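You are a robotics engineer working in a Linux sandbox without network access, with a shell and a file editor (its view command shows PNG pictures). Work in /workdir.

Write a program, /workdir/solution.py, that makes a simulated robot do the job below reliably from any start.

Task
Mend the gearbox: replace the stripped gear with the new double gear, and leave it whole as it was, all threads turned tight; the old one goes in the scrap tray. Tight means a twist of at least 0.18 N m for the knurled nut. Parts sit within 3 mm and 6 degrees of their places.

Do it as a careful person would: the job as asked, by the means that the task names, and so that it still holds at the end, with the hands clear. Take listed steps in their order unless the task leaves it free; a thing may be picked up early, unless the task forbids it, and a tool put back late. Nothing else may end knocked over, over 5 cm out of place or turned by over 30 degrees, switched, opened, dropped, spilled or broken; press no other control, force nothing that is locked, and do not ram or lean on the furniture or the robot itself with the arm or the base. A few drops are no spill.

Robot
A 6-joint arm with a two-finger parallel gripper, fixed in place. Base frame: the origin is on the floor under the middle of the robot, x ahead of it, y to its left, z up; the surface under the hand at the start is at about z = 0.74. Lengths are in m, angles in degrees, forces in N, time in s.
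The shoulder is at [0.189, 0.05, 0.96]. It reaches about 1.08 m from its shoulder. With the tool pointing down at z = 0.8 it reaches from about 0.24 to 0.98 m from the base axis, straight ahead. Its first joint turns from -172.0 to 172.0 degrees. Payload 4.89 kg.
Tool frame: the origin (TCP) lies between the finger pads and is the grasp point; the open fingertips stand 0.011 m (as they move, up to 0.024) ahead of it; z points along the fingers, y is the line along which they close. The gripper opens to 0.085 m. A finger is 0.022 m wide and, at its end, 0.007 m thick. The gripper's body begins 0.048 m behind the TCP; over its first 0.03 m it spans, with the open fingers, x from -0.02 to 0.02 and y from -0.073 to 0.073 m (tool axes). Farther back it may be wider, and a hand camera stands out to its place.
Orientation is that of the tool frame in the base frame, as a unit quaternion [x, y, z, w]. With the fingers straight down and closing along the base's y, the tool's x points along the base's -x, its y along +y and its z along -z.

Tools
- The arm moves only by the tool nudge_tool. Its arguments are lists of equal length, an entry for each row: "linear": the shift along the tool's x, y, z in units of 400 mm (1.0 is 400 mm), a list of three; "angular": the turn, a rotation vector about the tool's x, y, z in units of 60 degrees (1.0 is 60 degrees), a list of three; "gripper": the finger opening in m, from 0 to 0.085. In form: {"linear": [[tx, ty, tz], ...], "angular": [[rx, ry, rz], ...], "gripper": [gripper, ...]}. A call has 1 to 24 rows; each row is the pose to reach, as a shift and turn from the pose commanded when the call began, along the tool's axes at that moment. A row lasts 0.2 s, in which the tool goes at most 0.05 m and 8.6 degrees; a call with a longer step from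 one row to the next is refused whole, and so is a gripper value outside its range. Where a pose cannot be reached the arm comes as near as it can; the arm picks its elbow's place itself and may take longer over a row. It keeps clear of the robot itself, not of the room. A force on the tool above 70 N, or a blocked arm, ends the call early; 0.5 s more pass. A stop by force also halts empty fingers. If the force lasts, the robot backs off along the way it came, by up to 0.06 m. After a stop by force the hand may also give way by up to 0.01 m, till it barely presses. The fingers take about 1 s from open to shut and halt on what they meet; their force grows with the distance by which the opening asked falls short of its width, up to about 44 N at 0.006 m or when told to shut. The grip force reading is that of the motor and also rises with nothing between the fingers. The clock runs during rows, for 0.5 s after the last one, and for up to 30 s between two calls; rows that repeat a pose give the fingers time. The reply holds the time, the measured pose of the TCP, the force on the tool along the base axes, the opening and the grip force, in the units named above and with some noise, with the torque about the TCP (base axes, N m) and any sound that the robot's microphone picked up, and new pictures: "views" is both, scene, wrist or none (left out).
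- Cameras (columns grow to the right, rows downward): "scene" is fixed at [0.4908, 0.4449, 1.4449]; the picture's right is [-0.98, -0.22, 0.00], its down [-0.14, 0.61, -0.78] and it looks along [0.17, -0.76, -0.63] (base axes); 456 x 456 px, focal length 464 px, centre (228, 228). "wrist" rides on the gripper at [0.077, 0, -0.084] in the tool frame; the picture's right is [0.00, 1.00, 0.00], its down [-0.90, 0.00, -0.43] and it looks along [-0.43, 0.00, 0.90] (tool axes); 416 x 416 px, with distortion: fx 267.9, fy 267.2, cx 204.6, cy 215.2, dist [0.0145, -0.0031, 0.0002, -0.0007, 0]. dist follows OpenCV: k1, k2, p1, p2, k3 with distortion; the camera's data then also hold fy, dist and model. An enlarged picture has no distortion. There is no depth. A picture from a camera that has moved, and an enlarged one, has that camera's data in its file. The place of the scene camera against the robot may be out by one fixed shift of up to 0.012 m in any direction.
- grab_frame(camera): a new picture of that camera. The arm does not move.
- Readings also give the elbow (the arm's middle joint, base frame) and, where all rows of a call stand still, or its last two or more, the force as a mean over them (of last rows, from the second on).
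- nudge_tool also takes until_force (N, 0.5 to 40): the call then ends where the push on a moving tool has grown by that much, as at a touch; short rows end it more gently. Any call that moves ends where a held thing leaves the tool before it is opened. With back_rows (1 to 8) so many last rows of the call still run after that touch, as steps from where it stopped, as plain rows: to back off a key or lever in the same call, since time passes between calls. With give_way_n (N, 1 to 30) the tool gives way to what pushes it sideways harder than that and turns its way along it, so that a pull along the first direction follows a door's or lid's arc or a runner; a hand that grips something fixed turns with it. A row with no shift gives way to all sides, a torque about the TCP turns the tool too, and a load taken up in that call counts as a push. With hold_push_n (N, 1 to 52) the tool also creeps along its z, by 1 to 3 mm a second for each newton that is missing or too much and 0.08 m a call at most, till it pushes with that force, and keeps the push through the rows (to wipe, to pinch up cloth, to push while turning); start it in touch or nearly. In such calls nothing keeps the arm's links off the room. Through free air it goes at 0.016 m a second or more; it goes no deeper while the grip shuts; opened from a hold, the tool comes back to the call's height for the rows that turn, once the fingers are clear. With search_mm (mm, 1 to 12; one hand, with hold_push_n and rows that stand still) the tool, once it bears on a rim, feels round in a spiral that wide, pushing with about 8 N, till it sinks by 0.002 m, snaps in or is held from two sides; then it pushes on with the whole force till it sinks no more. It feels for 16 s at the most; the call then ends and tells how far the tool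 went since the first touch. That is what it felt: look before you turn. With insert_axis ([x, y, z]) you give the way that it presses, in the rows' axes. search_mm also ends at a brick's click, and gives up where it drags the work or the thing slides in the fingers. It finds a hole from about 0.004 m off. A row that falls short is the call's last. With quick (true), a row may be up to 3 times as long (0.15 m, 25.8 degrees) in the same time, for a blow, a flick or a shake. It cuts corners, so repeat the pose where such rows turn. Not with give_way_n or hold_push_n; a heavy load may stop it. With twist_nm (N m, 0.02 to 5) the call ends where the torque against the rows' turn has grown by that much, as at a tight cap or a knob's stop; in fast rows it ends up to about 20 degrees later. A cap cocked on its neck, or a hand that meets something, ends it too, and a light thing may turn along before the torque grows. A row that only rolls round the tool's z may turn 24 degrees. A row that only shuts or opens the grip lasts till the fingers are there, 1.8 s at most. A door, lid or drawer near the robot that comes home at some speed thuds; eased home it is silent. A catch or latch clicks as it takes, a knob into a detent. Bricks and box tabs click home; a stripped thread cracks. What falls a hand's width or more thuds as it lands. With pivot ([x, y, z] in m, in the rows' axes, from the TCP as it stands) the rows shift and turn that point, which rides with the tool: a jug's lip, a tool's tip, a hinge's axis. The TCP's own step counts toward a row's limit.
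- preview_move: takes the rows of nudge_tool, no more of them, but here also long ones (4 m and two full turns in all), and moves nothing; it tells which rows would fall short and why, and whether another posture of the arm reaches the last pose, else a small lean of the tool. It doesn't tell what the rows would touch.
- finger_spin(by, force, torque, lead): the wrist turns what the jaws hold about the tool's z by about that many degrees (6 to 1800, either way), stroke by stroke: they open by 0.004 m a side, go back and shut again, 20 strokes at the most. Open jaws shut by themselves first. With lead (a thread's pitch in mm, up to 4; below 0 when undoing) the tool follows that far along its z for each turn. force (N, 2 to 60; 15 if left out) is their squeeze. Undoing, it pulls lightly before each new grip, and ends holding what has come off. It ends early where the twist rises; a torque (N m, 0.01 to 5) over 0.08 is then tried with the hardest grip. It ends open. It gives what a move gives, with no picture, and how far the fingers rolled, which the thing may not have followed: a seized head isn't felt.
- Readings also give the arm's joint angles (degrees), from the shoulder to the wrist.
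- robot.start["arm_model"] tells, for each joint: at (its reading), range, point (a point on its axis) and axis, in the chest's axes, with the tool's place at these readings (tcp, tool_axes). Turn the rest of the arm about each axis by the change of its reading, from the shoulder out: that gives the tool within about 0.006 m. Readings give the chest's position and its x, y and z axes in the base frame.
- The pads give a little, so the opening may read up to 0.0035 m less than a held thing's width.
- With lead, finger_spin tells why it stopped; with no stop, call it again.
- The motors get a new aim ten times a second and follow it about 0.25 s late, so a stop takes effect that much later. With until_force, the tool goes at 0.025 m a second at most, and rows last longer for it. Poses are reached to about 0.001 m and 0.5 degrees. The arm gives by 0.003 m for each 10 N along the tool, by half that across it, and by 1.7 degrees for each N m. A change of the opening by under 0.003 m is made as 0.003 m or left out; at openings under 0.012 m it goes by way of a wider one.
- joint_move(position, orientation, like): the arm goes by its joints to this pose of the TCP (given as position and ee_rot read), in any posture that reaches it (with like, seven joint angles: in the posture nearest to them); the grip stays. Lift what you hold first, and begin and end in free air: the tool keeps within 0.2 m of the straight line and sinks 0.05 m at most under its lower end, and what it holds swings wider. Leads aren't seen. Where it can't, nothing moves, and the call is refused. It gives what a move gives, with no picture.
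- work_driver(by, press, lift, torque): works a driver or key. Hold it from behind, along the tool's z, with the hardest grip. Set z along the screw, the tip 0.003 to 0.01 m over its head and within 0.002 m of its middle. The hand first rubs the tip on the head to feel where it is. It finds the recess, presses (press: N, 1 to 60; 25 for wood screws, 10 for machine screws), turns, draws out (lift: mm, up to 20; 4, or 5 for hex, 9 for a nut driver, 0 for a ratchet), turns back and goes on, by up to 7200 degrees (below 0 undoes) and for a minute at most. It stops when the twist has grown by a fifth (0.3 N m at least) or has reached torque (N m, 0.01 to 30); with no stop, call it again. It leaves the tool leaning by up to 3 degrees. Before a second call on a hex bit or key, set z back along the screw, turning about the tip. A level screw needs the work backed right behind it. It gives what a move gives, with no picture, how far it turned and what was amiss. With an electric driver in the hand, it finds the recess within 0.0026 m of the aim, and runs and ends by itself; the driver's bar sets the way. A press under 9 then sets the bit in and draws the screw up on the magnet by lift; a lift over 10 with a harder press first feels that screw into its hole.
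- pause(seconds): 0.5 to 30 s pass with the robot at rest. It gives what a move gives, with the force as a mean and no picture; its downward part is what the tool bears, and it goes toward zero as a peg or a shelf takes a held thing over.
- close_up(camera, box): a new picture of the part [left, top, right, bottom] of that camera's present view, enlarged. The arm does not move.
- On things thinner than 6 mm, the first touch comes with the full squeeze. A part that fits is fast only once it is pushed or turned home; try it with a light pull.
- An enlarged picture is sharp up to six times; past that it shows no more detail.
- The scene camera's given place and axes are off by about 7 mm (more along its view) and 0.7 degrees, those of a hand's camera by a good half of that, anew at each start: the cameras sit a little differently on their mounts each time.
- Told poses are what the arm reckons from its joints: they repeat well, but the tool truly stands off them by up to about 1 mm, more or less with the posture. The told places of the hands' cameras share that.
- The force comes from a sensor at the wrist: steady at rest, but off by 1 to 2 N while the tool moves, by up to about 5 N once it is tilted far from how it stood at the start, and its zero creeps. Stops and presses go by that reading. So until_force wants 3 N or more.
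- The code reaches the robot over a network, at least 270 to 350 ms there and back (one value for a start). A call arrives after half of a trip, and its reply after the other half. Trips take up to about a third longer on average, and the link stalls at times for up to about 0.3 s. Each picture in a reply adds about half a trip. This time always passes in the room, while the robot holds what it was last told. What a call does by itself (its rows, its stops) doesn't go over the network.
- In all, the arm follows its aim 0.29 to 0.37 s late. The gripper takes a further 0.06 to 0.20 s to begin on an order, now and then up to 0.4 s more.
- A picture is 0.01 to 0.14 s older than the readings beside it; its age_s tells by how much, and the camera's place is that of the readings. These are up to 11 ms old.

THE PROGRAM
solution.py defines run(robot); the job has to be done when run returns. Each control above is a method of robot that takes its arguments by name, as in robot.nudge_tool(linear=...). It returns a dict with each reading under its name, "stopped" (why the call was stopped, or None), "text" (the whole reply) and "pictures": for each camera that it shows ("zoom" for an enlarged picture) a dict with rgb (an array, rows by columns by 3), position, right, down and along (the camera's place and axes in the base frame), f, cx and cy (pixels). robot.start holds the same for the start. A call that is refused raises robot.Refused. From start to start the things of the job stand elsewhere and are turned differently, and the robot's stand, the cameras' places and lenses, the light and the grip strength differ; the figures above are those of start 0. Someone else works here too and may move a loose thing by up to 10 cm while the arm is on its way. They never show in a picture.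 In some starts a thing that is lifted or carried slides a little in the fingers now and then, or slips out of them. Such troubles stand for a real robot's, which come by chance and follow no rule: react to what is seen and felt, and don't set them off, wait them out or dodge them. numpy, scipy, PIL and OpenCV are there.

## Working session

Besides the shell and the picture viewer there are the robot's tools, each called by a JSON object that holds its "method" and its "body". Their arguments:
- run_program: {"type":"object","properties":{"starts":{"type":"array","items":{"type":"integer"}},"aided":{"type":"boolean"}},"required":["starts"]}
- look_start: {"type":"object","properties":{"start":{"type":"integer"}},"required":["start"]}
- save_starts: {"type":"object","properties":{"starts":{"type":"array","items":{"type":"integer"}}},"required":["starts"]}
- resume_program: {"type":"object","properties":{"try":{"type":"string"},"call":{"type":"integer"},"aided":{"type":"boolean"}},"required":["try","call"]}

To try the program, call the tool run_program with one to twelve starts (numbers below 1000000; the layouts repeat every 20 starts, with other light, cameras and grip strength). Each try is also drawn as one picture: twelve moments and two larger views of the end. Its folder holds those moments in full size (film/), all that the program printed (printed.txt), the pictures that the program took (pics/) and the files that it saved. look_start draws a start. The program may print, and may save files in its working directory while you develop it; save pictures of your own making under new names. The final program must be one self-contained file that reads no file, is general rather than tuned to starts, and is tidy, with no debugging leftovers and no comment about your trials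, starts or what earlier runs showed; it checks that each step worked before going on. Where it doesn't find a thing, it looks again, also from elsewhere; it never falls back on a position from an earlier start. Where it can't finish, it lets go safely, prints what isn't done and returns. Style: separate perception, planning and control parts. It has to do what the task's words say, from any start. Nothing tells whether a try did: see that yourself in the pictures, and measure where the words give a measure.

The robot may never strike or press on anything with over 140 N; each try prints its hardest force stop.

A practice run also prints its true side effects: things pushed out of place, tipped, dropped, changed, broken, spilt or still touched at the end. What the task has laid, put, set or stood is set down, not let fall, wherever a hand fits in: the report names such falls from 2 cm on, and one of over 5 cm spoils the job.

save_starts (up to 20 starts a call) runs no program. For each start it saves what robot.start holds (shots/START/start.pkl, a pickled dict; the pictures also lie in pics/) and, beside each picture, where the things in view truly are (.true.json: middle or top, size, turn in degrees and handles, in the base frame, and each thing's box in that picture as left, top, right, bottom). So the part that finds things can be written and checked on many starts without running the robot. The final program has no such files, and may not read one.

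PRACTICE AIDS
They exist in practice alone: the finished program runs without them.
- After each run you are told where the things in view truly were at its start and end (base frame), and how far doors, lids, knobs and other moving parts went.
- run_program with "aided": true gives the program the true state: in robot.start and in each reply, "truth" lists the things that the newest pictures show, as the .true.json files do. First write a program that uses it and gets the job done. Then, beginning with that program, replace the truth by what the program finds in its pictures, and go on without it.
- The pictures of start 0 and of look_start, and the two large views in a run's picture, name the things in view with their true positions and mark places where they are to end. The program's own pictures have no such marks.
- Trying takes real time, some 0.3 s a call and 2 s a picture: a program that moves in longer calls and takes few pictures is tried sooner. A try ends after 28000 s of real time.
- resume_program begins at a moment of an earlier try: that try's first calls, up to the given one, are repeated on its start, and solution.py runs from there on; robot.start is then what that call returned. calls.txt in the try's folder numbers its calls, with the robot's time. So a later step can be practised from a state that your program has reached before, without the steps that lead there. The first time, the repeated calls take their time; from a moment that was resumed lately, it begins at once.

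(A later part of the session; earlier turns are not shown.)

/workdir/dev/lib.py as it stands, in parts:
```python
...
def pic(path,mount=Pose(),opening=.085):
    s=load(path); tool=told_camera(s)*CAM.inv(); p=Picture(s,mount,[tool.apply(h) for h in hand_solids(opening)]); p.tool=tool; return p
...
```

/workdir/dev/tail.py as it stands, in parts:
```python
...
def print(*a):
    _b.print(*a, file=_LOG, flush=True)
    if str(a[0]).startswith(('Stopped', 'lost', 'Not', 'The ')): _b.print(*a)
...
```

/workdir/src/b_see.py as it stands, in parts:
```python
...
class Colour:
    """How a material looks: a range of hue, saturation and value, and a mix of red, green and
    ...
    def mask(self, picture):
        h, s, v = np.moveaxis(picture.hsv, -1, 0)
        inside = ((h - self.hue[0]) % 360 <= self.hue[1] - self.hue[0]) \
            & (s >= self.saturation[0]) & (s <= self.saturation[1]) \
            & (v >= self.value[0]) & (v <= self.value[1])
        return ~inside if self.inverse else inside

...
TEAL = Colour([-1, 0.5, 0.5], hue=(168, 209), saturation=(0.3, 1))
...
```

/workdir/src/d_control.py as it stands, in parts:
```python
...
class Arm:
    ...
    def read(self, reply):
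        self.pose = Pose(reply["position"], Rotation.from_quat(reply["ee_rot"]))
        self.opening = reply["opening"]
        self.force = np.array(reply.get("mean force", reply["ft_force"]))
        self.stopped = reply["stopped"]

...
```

View /workdir/runs/014_start6/film.png

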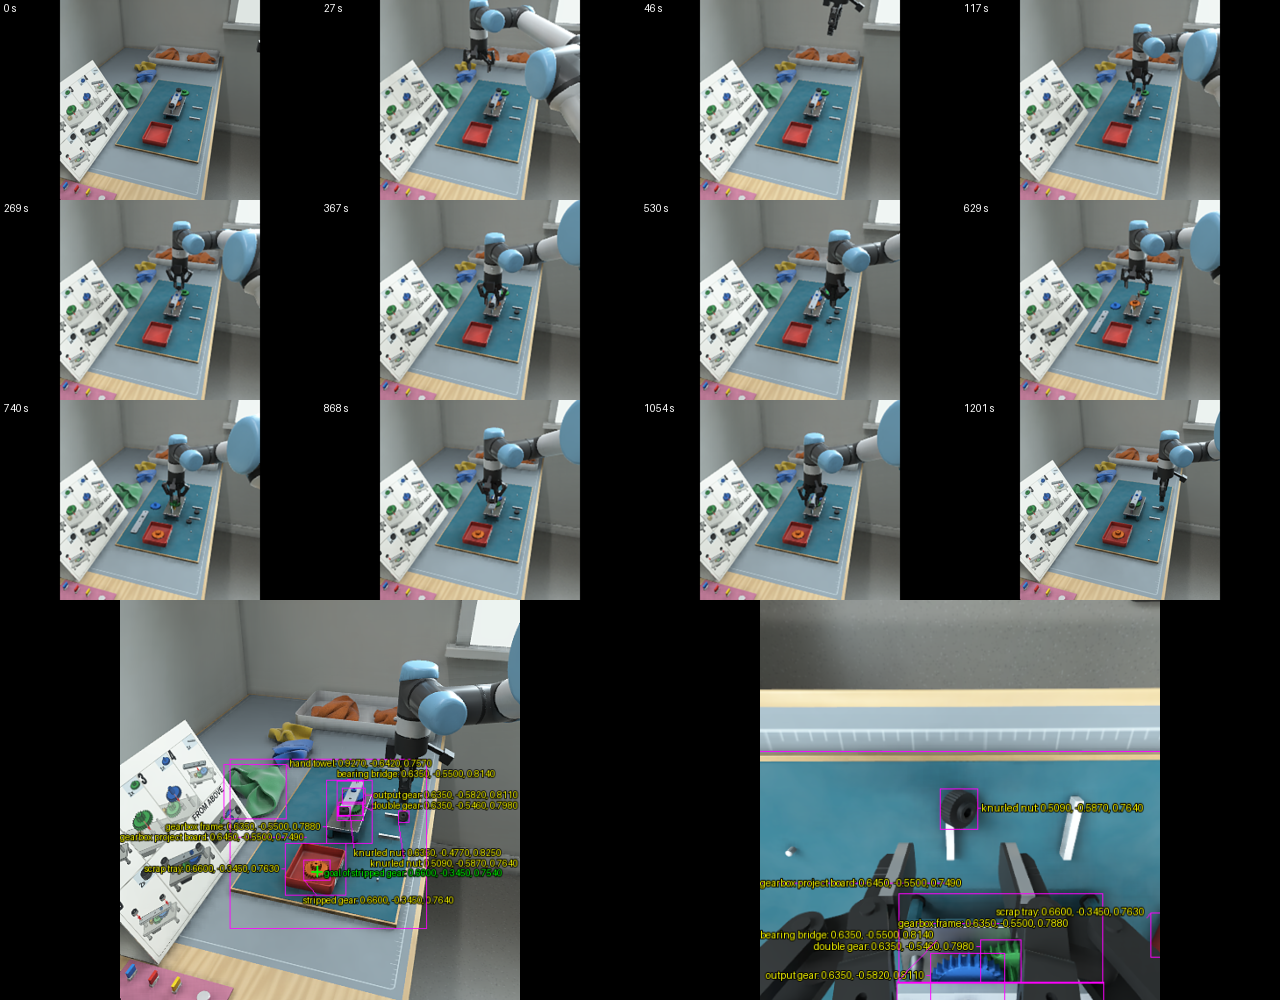

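```bash
cd /workdir && ls runs/014_start6/film runs/014_start8/film | tr '\n' ' '; python3 - <<'E'
import cv2,glob,numpy as np
ims=[]
for s in (6,4,9,3,10,2):
    fs=sorted(glob.glob(f'/workdir/runs/014_start{s}/film/*.png'))
    f=[x for x in fs if 'wrist' not in x][-1]
    im=cv2.imread(f); print(f,im.shape); ims.append(cv2.resize(im,(520,520),interpolation=cv2.INTER_CUBIC))
cv2.imwrite('/workdir/dev/m.png',np.vstack([np.hstack(ims[:3]),np.hstack(ims[3:])]))
E
```

```text
runs/014_start6/film: 00_0s.png 01_27s.png 02_46s.png 03_117s.png 04_269s.png 05_367s.png 06_530s.png 07_629s.png 08_740s.png 09_868s.png 10_1054s.png 11_1201s.png  runs/014_start8/film: 00_0s.png 01_27s.png 02_45s.png 03_115s.png 04_266s.png 05_362s.png 06_491s.png 07_585s.png 08_693s.png 09_815s.png 10_1011s.png 11_1222s.png /workdir/runs/014_start6/film/11_1201s.png (400, 640, 3)
/workdir/runs/014_start4/film/11_79s.png (400, 640, 3)
/workdir/runs/014_start9/film/11_81s.png (400, 640, 3)
/workdir/runs/014_start3/film/11_797s.png (400, 640, 3)
/workdir/runs/014_start10/film/11_463s.png (400, 640, 3)
/workdir/runs/014_start2/film/11_1117s.png (400, 640, 3)
```

View /workdir/dev/m.png

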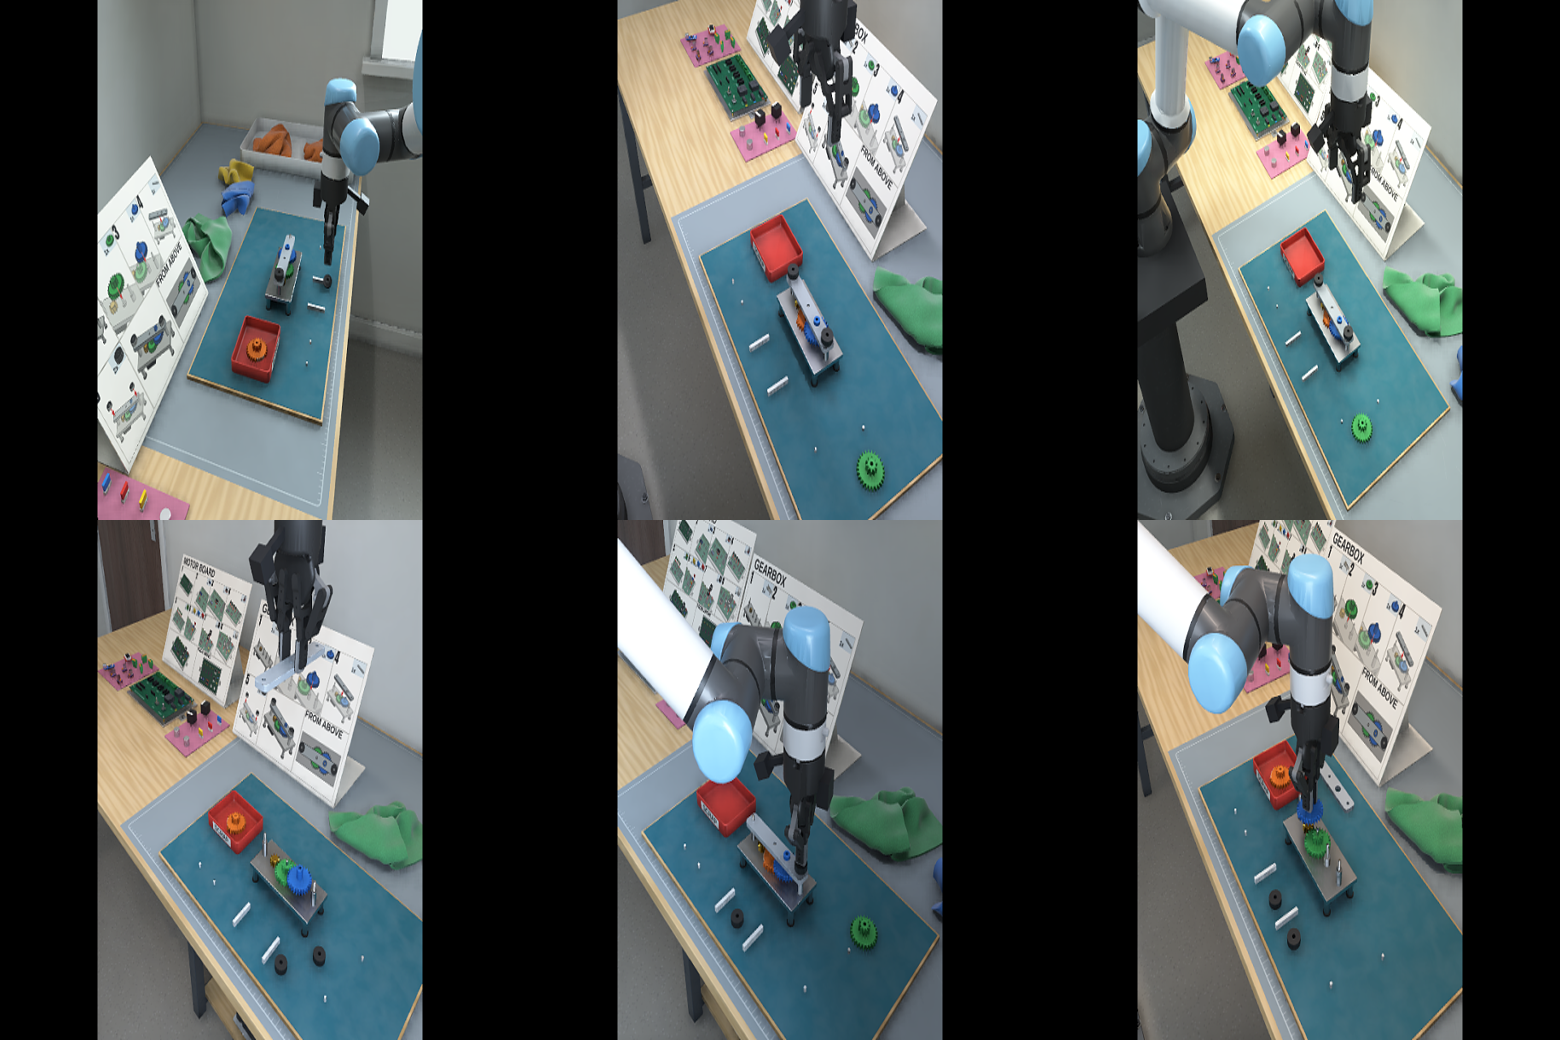

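```bash
cd /workdir
cat > dev/wb.py <<'E'
exec(open('/workdir/dev/lib.py').read())
import glob
def hsv(c): return cv2.cvtColor(np.array(c,np.float32).reshape(1,1,3)/255,cv2.COLOR_RGB2HSV)[0,0]
rows=[]
for s in range(1,13):
    p=pic(f'/workdir/runs/014_start{s}/pics/003_zoom.png')
    t=TEAL.mask(p)&p.clear; b=np.median(p.rgb[t],axis=0)
    L=[Colour([0,0,0],hue=h,saturation=sa,value=v) for h,sa,v in (((209,240),(.4,1),(.1,1)),((95,162),(.35,1),(.1,1)),((13,33),(.4,1),(.1,1)),((-20,12),(.33,1),(.1,1)),((0,360),(0,.33),(0,.55)))]
    hull=np.zeros(t.shape,np.uint8); n,lab,st,_=cv2.connectedComponentsWithStats(t.astype(np.uint8)); pts=np.argwhere(lab==1+st[1:,4].argmax())[:,::-1]; cv2.fillConvexPoly(hull,cv2.convexHull(pts.astype(np.int32)),1); hull=cv2.erode(hull,np.ones((9,9)))>0
    cols=[np.median(p.rgb[cv2.erode((c.mask(p)&hull).astype(np.uint8),np.ones((2,2)))>0],axis=0) for c in L]
    rows.append((b,cols)); 
ref=np.mean([r[0] for r in rows],axis=0); print(ref)
for mode in (0,1,2):
  print('mode',mode)
  for b,cols in rows:
    g=[np.ones(3),ref/b,np.array([(ref/b)[1:].mean(),*(ref/b)[1:]])][mode]
    print(b.round(),' | '.join('%3.0f %.2f %.2f'%tuple(hsv(c*g)) for c in [b]+cols))
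E
python3 dev/wb.py
```

```text
[ 62.08 115.17 134.08]
mode 0
[ 58. 105. 121.] 195 0.52 0.47 | 219 0.57 0.65 | 133 0.55 0.59 |  19 0.59 0.64 |   2 0.58 0.72 | 225 0.08 0.38
[ 73. 126. 141.] 193 0.48 0.55 | 220 0.54 0.71 | 128 0.52 0.67 |  20 0.65 0.79 |   4 0.63 0.83 | 175 0.12 0.39
[ 72. 134. 158.] 197 0.54 0.62 | 218 0.64 0.79 | 135 0.56 0.70 |  21 0.66 0.80 |   3 0.63 0.80 | 220 0.03 0.35
[ 55. 102. 121.] 197 0.55 0.47 | 220 0.57 0.65 | 136 0.57 0.55 |  17 0.52 0.64 |   0 0.55 0.68 | 210 0.14 0.39
[ 60. 117. 144.] 199 0.58 0.56 | 219 0.61 0.72 | 140 0.59 0.65 |  17 0.48 0.70 | 357 0.48 0.71 | 216 0.18 0.44
[ 64. 118. 136.] 195 0.53 0.53 | 217 0.63 0.72 | 134 0.54 0.66 |  20 0.64 0.71 |   2 0.62 0.73 | 216 0.05 0.36
[ 53. 103. 122.] 197 0.57 0.48 | 219 0.60 0.64 | 137 0.59 0.56 |  20 0.58 0.57 |   0 0.50 0.65 | 212 0.13 0.38
[ 57. 108. 124.] 194 0.54 0.49 | 215 0.69 0.66 | 135 0.58 0.48 |  24 0.73 0.72 |   2 0.66 0.73 | 197 0.10 0.27
[ 79. 142. 155.] 190 0.49 0.61 | 216 0.51 0.85 | 131 0.53 0.79 |  24 0.53 0.91 |   4 0.56 0.95 | 191 0.14 0.44
[ 50.  93. 112.] 198 0.55 0.44 | 219 0.68 0.59 | 135 0.56 0.46 |  19 0.63 0.53 |   0 0.60 0.64 | 227 0.12 0.30
[ 61. 115. 135.] 196 0.55 0.53 | 217 0.66 0.68 | 135 0.57 0.62 |  21 0.67 0.69 |   2 0.62 0.67 | 204 0.06 0.32
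[ 63. 119. 140.] 196 0.55 0.55 | 217 0.64 0.69 | 138 0.55 0.66 |  21 0.65 0.71 |   2 0.60 0.69 | 216 0.06 0.33
mode 1
[ 58. 105. 121.] 196 0.54 0.53 | 218 0.59 0.73 | 134 0.56 0.65 |  20 0.57 0.68 |   1 0.57 0.77 | 218 0.11 0.43
[ 73. 126. 141.] 196 0.54 0.53 | 220 0.59 0.68 | 134 0.55 0.61 |  21 0.61 0.67 |   3 0.59 0.71 | 188 0.21 0.37
[ 72. 134. 158.] 196 0.54 0.53 | 218 0.64 0.67 | 134 0.56 0.60 |  21 0.67 0.69 |   3 0.64 0.69 | 213 0.02 0.30
[ 55. 102. 121.] 196 0.54 0.53 | 219 0.56 0.73 | 135 0.57 0.62 |  18 0.53 0.72 |   1 0.56 0.77 | 205 0.12 0.43
[ 60. 117. 144.] 196 0.54 0.53 | 219 0.56 0.67 | 135 0.57 0.64 |  18 0.53 0.72 |   0 0.51 0.73 | 219 0.09 0.41
[ 64. 118. 136.] 196 0.54 0.53 | 217 0.64 0.71 | 135 0.55 0.65 |  20 0.64 0.68 |   2 0.61 0.71 | 217 0.07 0.35
[ 53. 103. 122.] 196 0.54 0.53 | 219 0.58 0.70 | 134 0.57 0.62 |  19 0.61 0.67 |   1 0.53 0.77 | 224 0.08 0.42
[ 57. 108. 124.] 196 0.54 0.53 | 216 0.69 0.72 | 135 0.57 0.51 |  23 0.73 0.79 |   2 0.67 0.79 | 207 0.09 0.29
[ 79. 142. 155.] 196 0.54 0.53 | 217 0.55 0.74 | 136 0.54 0.64 |  24 0.48 0.72 |   1 0.52 0.75 | 204 0.22 0.38
[ 50.  93. 112.] 196 0.54 0.53 | 218 0.67 0.70 | 132 0.56 0.57 |  20 0.65 0.65 |   1 0.61 0.80 | 223 0.09 0.36
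[ 61. 115. 135.] 196 0.54 0.53 | 217 0.65 0.68 | 134 0.57 0.62 |  21 0.68 0.70 |   2 0.63 0.68 | 206 0.04 0.32
[ 63. 119. 140.] 196 0.54 0.53 | 217 0.63 0.66 | 137 0.54 0.64 |  21 0.66 0.70 |   2 0.62 0.68 | 228 0.03 0.32
mode 2
[ 58. 105. 121.] 196 0.52 0.53 | 219 0.58 0.73 | 133 0.54 0.65 |  19 0.59 0.70 |   1 0.58 0.79 | 229 0.09 0.43
[ 73. 126. 141.] 197 0.49 0.53 | 222 0.55 0.68 | 130 0.51 0.61 |  18 0.65 0.74 |   3 0.62 0.78 | 193 0.13 0.37
[ 72. 134. 158.] 196 0.54 0.53 | 217 0.64 0.67 | 134 0.56 0.60 |  21 0.66 0.68 |   3 0.63 0.69 | 202 0.03 0.30
[ 55. 102. 121.] 196 0.54 0.53 | 219 0.56 0.73 | 135 0.57 0.62 |  18 0.53 0.71 |   1 0.55 0.76 | 204 0.13 0.43
[ 60. 117. 144.] 195 0.57 0.53 | 217 0.60 0.67 | 137 0.60 0.64 |  21 0.50 0.67 |   0 0.47 0.68 | 202 0.15 0.41
[ 64. 118. 136.] 196 0.53 0.53 | 218 0.63 0.71 | 134 0.54 0.65 |  19 0.64 0.69 |   2 0.62 0.72 | 223 0.06 0.35
[ 53. 103. 122.] 195 0.56 0.53 | 218 0.60 0.70 | 136 0.60 0.62 |  21 0.59 0.63 |   1 0.51 0.73 | 207 0.13 0.42
[ 57. 108. 124.] 196 0.54 0.53 | 216 0.69 0.72 | 136 0.58 0.51 |  24 0.73 0.77 |   2 0.66 0.78 | 204 0.11 0.29
[ 79. 142. 155.] 197 0.51 0.53 | 220 0.52 0.74 | 134 0.51 0.64 |  21 0.52 0.76 |   1 0.55 0.80 | 211 0.17 0.38
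[ 50.  93. 112.] 196 0.55 0.53 | 217 0.67 0.70 | 133 0.57 0.57 |  20 0.64 0.64 |   1 0.60 0.78 | 215 0.10 0.36
[ 61. 115. 135.] 195 0.55 0.53 | 217 0.65 0.68 | 135 0.58 0.62 |  21 0.67 0.68 |   3 0.62 0.67 | 197 0.06 0.32
[ 63. 119. 140.] 195 0.55 0.53 | 216 0.64 0.66 | 138 0.55 0.64 |  22 0.66 0.69 |   2 0.61 0.67 | 208 0.05 0.32
```

```bash
cd /workdir && grep -h " finge " runs/014_start1/log.txt runs/014_start10/log.txt | cut -c1-330 | sed -e "s/'force': 30, //" | head -30; grep -h "    held" runs/014_start*/log.txt | cut -c1-100 | head -50
```

```text
   #23 t126 finge {'by': -720, 'torque': 1.0, 'lead': -1.0} -> [ 434.9 -623.7  849.4] yaw89.8 F[0.39 0.09 0.33] Tz0.00 o38.9 fingers rolled: -720.0 | strokes: 6
   #24 t194 finge {'by': -720, 'torque': 1.0, 'lead': -1.0} -> [ 434.8 -622.8  852.5] yaw89.8 F[0.01 0.26 0.6 ] Tz-0.01 o38.9 fingers rolled: -720.0 | strokes: 6
   #25 t263 finge {'by': -720, 'torque': 1.0, 'lead': -1.0} -> [ 434.8 -623.1  854.4] yaw89.7 F[ 0.23 -0.33  0.53] Tz0.00 o38.9 fingers rolled: -720.0 | strokes: 6
   #26 t273 finge {'by': -720, 'torque': 1.0, 'lead': -1.0} -> [ 434.9 -623.   860. ] yaw-100.3 F[ 0.3 -0.5  0.2] Tz-0.03 o25.9 fingers rolled: -170.0 | strokes: 2 | stopped: it has come off its thread and is still held
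   #42 t366 finge {'by': -720, 'torque': 1.0, 'lead': -1.0} -> [ 435.  -476.4  848. ] yaw-90.3 F[ 0.31 -0.76  0.41] Tz-0.01 o38.9 fingers rolled: -720.0 | strokes: 5
   #43 t430 finge {'by': -720, 'torque': 1.0, 'lead': -1.0} -> [ 434.9 -478.   849.4] yaw-90.0 F[ 0.47 -0.6   0.06] Tz0.01 o38.9 fingers rolled: -720.0 | strokes: 5
   #44 t492 finge {'by': -720, 'torque': 1.0, 'lead': -1.0} -> [ 435.1 -477.2  857.5] yaw-89.8 F[ 1.1 -0.8  0.3] Tz0.01 o25.9 fingers rolled: -720.0 | strokes: 5 | stopped: it has come off its thread and is still held
   #178 t838 finge {'by': 720, 'torque': 0.3, 'lead': 1.0} -> [ 435.  -477.7  849.9] yaw-10.1 F[ 0.76 -1.07  1.94] Tz0.01 o38.9 fingers rolled: 720.0 | strokes: 5
   #180 t892 finge {'by': 720, 'torque': 0.3, 'lead': 1.0} -> [ 434.8 -477.1  848.2] yaw-9.9 F[ 0.62 -1.44  1.42] Tz0.01 o38.9 fingers rolled: 720.0 | strokes: 5
   #182 t955 finge {'by': 720, 'torque': 0.3, 'lead': 1.0} -> [ 435.  -477.5  846.3] yaw95.5 F[ 0.58 -0.7   1.56] Tz0.03 o39.2 fingers rolled: 656.0 | strokes: 6 | stopped: the twist at the wrist rose to the torque asked for
   #203 t1045 finge {'by': 720, 'torque': 0.3, 'lead': 1.0} -> [ 434.2 -623.3  850.5] yaw-10.0 F[ 0.68 -0.5   1.2 ] Tz0.01 o38.9 fingers rolled: 720.0 | strokes: 5
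   #205 t1099 finge {'by': 720, 'torque': 0.3, 'lead': 1.0} -> [ 434.4 -623.4  847. ] yaw-10.2 F[ 0.72 -0.33  0.71] Tz-0.01 o38.9 fingers rolled: 720.0 | strokes: 5
   #207 t1161 finge {'by': 720, 'torque': 0.3, 'lead': 1.0} -> [ 434.  -623.2  846.6] yaw112.3 F[ 1.17 -0.54  1.16] Tz0.00 o38.9 fingers rolled: 643.0 | strokes: 6 | stopped: the twist at the wrist rose to the torque asked for
   #35 t144 finge {'by': -720, 'torque': 1.0, 'lead': -1.0} -> [ 534.6 -276.8  852.6] yaw-90.0 F[-0.02  0.96 -0.2 ] Tz-0.01 o38.4 fingers rolled: -720.0 | strokes: 5
   #36 t208 finge {'by': -720, 'torque': 1.0, 'lead': -1.0} -> [ 535.3 -277.4  854.7] yaw-90.1 F[ 0.07  0.54 -0.58] Tz-0.01 o38.9 fingers rolled: -720.0 | strokes: 5
   #37 t273 finge {'by': -720, 'torque': 1.0, 'lead': -1.0} -> [ 535.  -276.5  856.9] yaw-89.9 F[ 0.21  0.71 -0.5 ] Tz0.00 o38.4 fingers rolled: -720.0 | strokes: 5
   #38 t292 finge {'by': -720, 'torque': 1.0, 'lead': -1.0} -> [ 535.4 -277.2  862.1] yaw-69.6 F[ 0.   0.8 -0.9] Tz0.00 o26.0 fingers rolled: -200.0 | strokes: 2 | stopped: it has come off its thread and is still held
   #55 t389 finge {'by': -720, 'torque': 1.0, 'lead': -1.0} -> [ 534.8 -423.2  853.8] yaw-90.0 F[ 0.32  0.51 -0.09] Tz-0.01 o38.4 fingers rolled: -720.0 | strokes: 5
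   #56 t448 finge {'by': -720, 'torque': 1.0, 'lead': -1.0} -> [ 535.5 -422.7  859.1] yaw112.8 F[0.12 0.74 0.79] Tz0.01 o0.0 fingers rolled: -418.0 | strokes: 4 | stopped: the grip shut on nothing
   #57 t450 finge {'by': -720, 'torque': 1.0, 'lead': -1.0} -> [ 535.5 -422.7  859.1] yaw112.8 F[-0.14  0.73  0.29] Tz0.00 o0.0 fingers rolled: 0.0 | strokes: 0 | stopped: the jaws are shut, and hold nothing
   #58 t453 finge {'by': -720, 'torque': 1.0, 'lead': -1.0} -> [ 535.5 -422.7  859.1] yaw112.8 F[-0.14  0.72  0.29] Tz0.00 o0.0 fingers rolled: 0.0 | strokes: 0 | stopped: the jaws are shut, and hold nothing
   #59 t455 finge {'by': -720, 'torque': 1.0, 'lead': -1.0} -> [ 535.5 -422.7  859.1] yaw112.8 F[-0.12  0.69  0.3 ] Tz0.00 o0.0 fingers rolled: 0.0 | strokes: 0 | stopped: the jaws are shut, and hold nothing
   #60 t458 finge {'by': -720, 'torque': 1.0, 'lead': -1.0} -> [ 535.5 -422.7  859.1] yaw112.8 F[-0.12  0.7   0.31] Tz0.00 o0.0 fingers rolled: 0.0 | strokes: 0 | stopped: the jaws are shut, and hold nothing
   #61 t460 finge {'by': -720, 'torque': 1.0, 'lead': -1.0} -> [ 535.5 -422.7  859.1] yaw112.8 F[-0.12  0.69  0.29] Tz0.00 o0.0 fingers rolled: 0.0 | strokes: 0 | stopped: the jaws are shut, and hold nothing
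   #62 t463 finge {'by': -720, 'torque': 1.0, 'lead': -1.0} -> [ 535.5 -422.7  859.1] yaw112.8 F[-0.09  0.66  0.29] Tz0.01 o0.0 fingers rolled: 0.0 | strokes: 0 | stopped: the jaws are shut, and hold nothing
    held True [  0.83   1.4  -32.79] yaw -167.91 tilt [-0.04 -0.22]
    held True [  1.12   1.26 -34.89] yaw -90.08 tilt [0.46 0.15]
    held True [  0.59   1.22 -25.26] yaw -179.95 tilt [ 0.53 -0.32]
    held True [  0.27   0.98 -26.87] yaw -89.91 tilt [-0.03  0.84]
    held True [  0.04   1.1  -26.86] yaw -89.92 tilt [ 0.28 -1.13]
    held True [  0.74  -0.37 -33.73] yaw -148.88 tilt [-4.01 -0.32]
    held True [  0.03  -0.6  -33.48] yaw -92.98 tilt [-0.16 -0.04]
    held True [  0.75  -0.66 -35.08] yaw -89.63 tilt [ 0.21 -0.02]
    held True [  0.92  -0.57 -25.24] yaw -179.84 tilt [ 0.09 -0.78]
    held True [ -0.02  -0.21 -26.56] yaw -89.61 tilt [ 0.13 -0.97]
    held True [ -0.19  -0.8  -26.16] yaw -89.34 tilt [-0.09  1.11]
    held True [  1.67  -0.1  -33.87] yaw -177.70 tilt [-0.17 -0.08]
    held True [  0.31  -0.36 -35.26] yaw -89.44 tilt [-0.44  0.41]
    held True [ -0.06   0.21 -25.04] yaw -179.94 tilt [ 0.16 -1.32]
    held True [ -0.26  -0.09 -26.16] yaw -89.67 tilt [0.31 2.08]
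    held True [ -0.78  -0.39 -26.76] yaw -89.35 tilt [0.   2.54]
    held True [ -0.9    0.92 -33.77] yaw 171.95 tilt [-0.12  0.35]
    held True [ -0.73   0.65 -33.78] yaw 171.94 tilt [-0.61  0.06]
    held True [ -1.01   1.08 -33.78] yaw 172.18 tilt [-0.71 -0.05]
    held True [ -0.6    1.09 -35.17] yaw 174.74 tilt [-0.29 -0.01]
    held True [ -0.94   1.09 -35.18] yaw 174.09 tilt [ 1.34 -0.32]
    held True [ -5.28   1.13 -35.19] yaw 169.56 tilt [16.75 -0.33]
    held True [ -0.18   1.04 -35.27] yaw -93.95 tilt [ 0.42 -0.21]
    held True [ -4.51   1.14 -35.25] yaw -96.65 tilt [16.48 -0.32]
    held True [  0.26   1.15 -35.37] yaw -96.48 tilt [-0.08 -0.37]
    held True [  0.08   0.01 -33.89] yaw 179.86 tilt [0.2  0.05]
    held True [  0.05  -0.09 -34.68] yaw -149.81 tilt [0.34 0.1 ]
    held True [  0.06   1.   -33.28] yaw -84.46 tilt [-0.35 -0.36]
    held True [  0.4    0.62 -34.78] yaw -90.00 tilt [-0.16  0.28]
    held True [ -0.22   1.08 -24.77] yaw 179.96 tilt [-0.16 -0.86]
    held True [ -0.48   1.1  -26.27] yaw -90.08 tilt [-0.11 -1.58]
    held True [  0.18   1.27 -26.87] yaw -90.07 tilt [ 0.29 -1.54]
    held True [  0.6    0.89 -33.09] yaw -93.14 tilt [0.11 0.24]
    held True [ -0.05   0.92 -35.19] yaw -178.32 tilt [0.25 0.25]
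    held True [  0.08   0.61 -35.21] yaw -178.27 tilt [0.35 0.13]
    held True [ -0.06   0.78 -25.28] yaw 180.00 tilt [-0.03 -1.03]
    held True [ -1.1    0.84 -26.27] yaw 179.99 tilt [0.1  0.89]
    held True [ -0.45   0.14 -32.99] yaw -150.88 tilt [0.02 0.03]
    held True [ -0.38   0.19 -35.28] yaw -89.42 tilt [0.01 0.1 ]
    held True [ -0.28  -0.31 -24.39] yaw 179.93 tilt [ 0.12 -0.64]
    held True [ -0.37  -0.48 -26.86] yaw -90.31 tilt [-0.02  1.91]
    held True [ -0.46  -0.17 -26.67] yaw -89.60 tilt [0.12 0.86]
    held True [ -0.28   0.22 -33.59] yaw -95.80 tilt [ 0.17 -0.  ]
    held True [  0.41  -0.23 -34.59] yaw -89.61 tilt [ 0.15 -0.16]
    held True [  0.64   0.04 -24.21] yaw 179.93 tilt [-0.08 -1.54]
    held True [ -0.13  -0.03 -26.67] yaw -89.68 tilt [-0.12 -1.34]
    held True [ -0.41   0.05 -26.66] yaw -119.44 tilt [ 0.09 -1.49]
```

```bash
cd /workdir && grep -h "torque asked" runs/014_start*/log.txt | sed -e 's/.*Tz/Tz/' | cut -c1-200; sed -n '/== step 10/,/== step 11/p' runs/014_start7/log.txt | cut -c1-200 | grep -v TRUE | head -50
```

```text
Tz0.03 o39.2 fingers rolled: 656.0 | strokes: 6 | stopped: the twist at the wrist rose to the torque asked for
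Tz0.00 o38.9 fingers rolled: 643.0 | strokes: 6 | stopped: the twist at the wrist rose to the torque asked for
Tz0.00 o38.3 fingers rolled: 621.0 | strokes: 6 | stopped: the twist at the wrist rose to the torque asked for
Tz0.00 o38.3 fingers rolled: 650.0 | strokes: 6 | stopped: the twist at the wrist rose to the torque asked for
Tz0.00 o38.4 fingers rolled: 640.0 | strokes: 6 | stopped: the twist at the wrist rose to the torque asked for
Tz0.00 o39.2 fingers rolled: 645.0 | strokes: 7 | stopped: the twist at the wrist rose to the torque asked for
Tz0.01 o38.7 fingers rolled: 630.0 | strokes: 6 | stopped: the twist at the wrist rose to the torque asked for
Tz0.00 o38.4 fingers rolled: 625.0 | strokes: 6 | stopped: the twist at the wrist rose to the torque asked for
Tz0.02 o38.4 fingers rolled: 641.0 | strokes: 6 | stopped: the twist at the wrist rose to the torque asked for
Tz-0.01 o38.4 fingers rolled: 627.0 | strokes: 6 | stopped: the twist at the wrist rose to the torque asked for
Tz0.01 o39.6 fingers rolled: 654.0 | strokes: 6 | stopped: the twist at the wrist rose to the torque asked for
Tz0.03 o38.9 fingers rolled: 648.0 | strokes: 6 | stopped: the twist at the wrist rose to the torque asked for
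Tz-0.01 o38.9 fingers rolled: 625.0 | strokes: 6 | stopped: the twist at the wrist rose to the torque asked for
== step 10 tighten the first nut after call 157 real 745
  > put_back knurled nut
  > put_back_once knurled nut
  > pick_from_board knurled nut
   #158 t746 nudge  -> [ 449.4 -632.7  863.7] yaw89.8 F[ 0.6 -0.6  0.3] Tz-0.01 o41.3 
   #159 t747 nudge  -> [ 449.5 -632.9  837. ] yaw89.8 F[ 0.7 -0.7  0.3] Tz0.01 o41.3 
  > sight knurled nut
    fit19 #160 NUT_SHAPE q1.00 [ 449.44 -633.36  750.34] yaw -0.00 tilt [-0. -0.] | d [-0.06  2.6   0.01]
   #161 t749 nudge  -> [ 449.4 -633.   821.9] yaw89.8 F[ 0.9 -1.   0. ] Tz-0.01 o41.3 
   #162 t754 nudge {'until_force': 5.0} -> [ 450.2 -633.7  777.2] yaw90.3 F[ 0.8 -0.8  0. ] Tz-0.01 o41.3 
   #163 t756 nudge  -> [ 450.1 -633.7  777.2] yaw90.3 F[ 0.73 -0.83  0.35] Tz0.00 o26.0 
   #164 t758 nudge  -> [ 449.3 -633.   801.9] yaw90.3 F[ 0.6 -1.  -0.9] Tz-0.01 o26.0 
  > sight_gearbox
   #165 t760 nudge  -> [ 449.3 -633.2  867. ] yaw90.3 F[ 0.8 -1.2 -1.1] Tz-0.02 o26.0 
   #166 t762 nudge  -> [ 510.6 -508.7  874.1] yaw89.8 F[ 0.9 -1.5 -0.6] Tz-0.01 o26.0 
    fit20 #167 PLATE_SHAPE q1.00 [ 435.65 -500.39  785.33] yaw -90.03 tilt [ 0. -0.] | d [-0.13 -0.03  0.  ]
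  > check_grip
    fit21 #168 NUT_SHAPE q1.00 [ 511.07 -508.04  848.41] yaw -0.48 tilt [-1.79 -0.37] | d [0.47 0.09 1.17]
    fit22 #168 NUT_SHAPE q0.98 [ 511.08 -508.92  847.24] yaw -0.48 tilt [-1.91 -0.34] | d [ 0.01 -0.88  0.01]
    held True [ -0.37  -0.48 -26.86] yaw -90.31 tilt [-0.02  1.91]
  > screw_on knurled nut 
   #169 t766 nudge  -> [ 435.6 -427.5  868.1] yaw89.8 F[ 1.5 -1.3 -0.6] Tz-0.01 o26.0 
   #170 t768 nudge  -> [ 435.5 -427.4  858.8] yaw89.8 F[ 0.8 -1.1  0.3] Tz0.00 o26.0 
   #171 t771 nudge {'until_force': 4.0, 'give_way_n': 2} -> [ 435.5 -427.6  851. ] yaw89.8 F[ 0.4 -0.7  1.6] Tz0.01 o26.0 stopped in row 12: FORCE
   #172 t774 nudge {'hold_push_n': 3, 'give_way_n': 3} -> [ 434.6 -426.9  850.7] yaw-10.4 F[-2.4  1.4  1. ] Tz0.02 o26.0 
   #173 t776 nudge {'until_force': 3.5} -> [ 434.6 -426.9  850.7] yaw-10.3 F[ 0.4 -0.7 -0.1] Tz-0.03 o26.0 stopped in row 5: FORCE
  > tighten knurled nut 
   #174 t778 nudge  -> [ 434.6 -426.9  850.7] yaw-10.3 F[ 0.69 -1.03 -0.08] Tz-0.01 o42.0 
   #175 t780 nudge  -> [ 436.5 -428.1  850.8] yaw-10.3 F[ 0.7 -0.6 -0.5] Tz0.00 o42.0 
   #176 t833 finge {'by': 720, 'force': 30, 'torque': 0.3, 'lead': 1.0} -> [ 435.1 -427.2  849.5] yaw-10.8 F[ 0.26 -0.26 -0.38] Tz-0.01 o38.9 fingers rolled: 720.0 | strokes: 5
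   #177 t834 nudge  -> [ 435.1 -426.7  848.4] yaw-10.8 F[ 0.6 -0.7  0.3] Tz-0.01 o38.9 
   #178 t887 finge {'by': 720, 'force': 30, 'torque': 0.3, 'lead': 1.0} -> [ 435.7 -426.8  847.3] yaw-10.9 F[ 0.45 -1.   -0.19] Tz0.00 o38.9 fingers rolled: 720.0 | strokes: 5
   #179 t888 nudge  -> [ 435.7 -426.8  847.3] yaw-10.9 F[ 0.5 -1.  -0.2] Tz0.00 o38.9 
   #180 t948 finge {'by': 720, 'force': 30, 'torque': 0.3, 'lead': 1.0} -> [ 435.2 -426.9  847.4] yaw119.9 F[ 0.78 -0.79 -0.53] Tz-0.01 o38.4 fingers rolled: 627.0 | strokes: 6 | stopped: the twist at
   #181 t950 nudge  -> [ 435.2 -426.9  847.4] yaw119.9 F[ 0.75 -0.78 -0.49] Tz-0.02 o42.4 
   #182 t951 nudge  -> [ 434.5 -427.4  907.8] yaw119.9 F[ 0.4 -0.8 -1. ] Tz-0.02 o42.4 
Done: tighten the first nut.
== step 11 tighten the second nut after call 182 real 923
```

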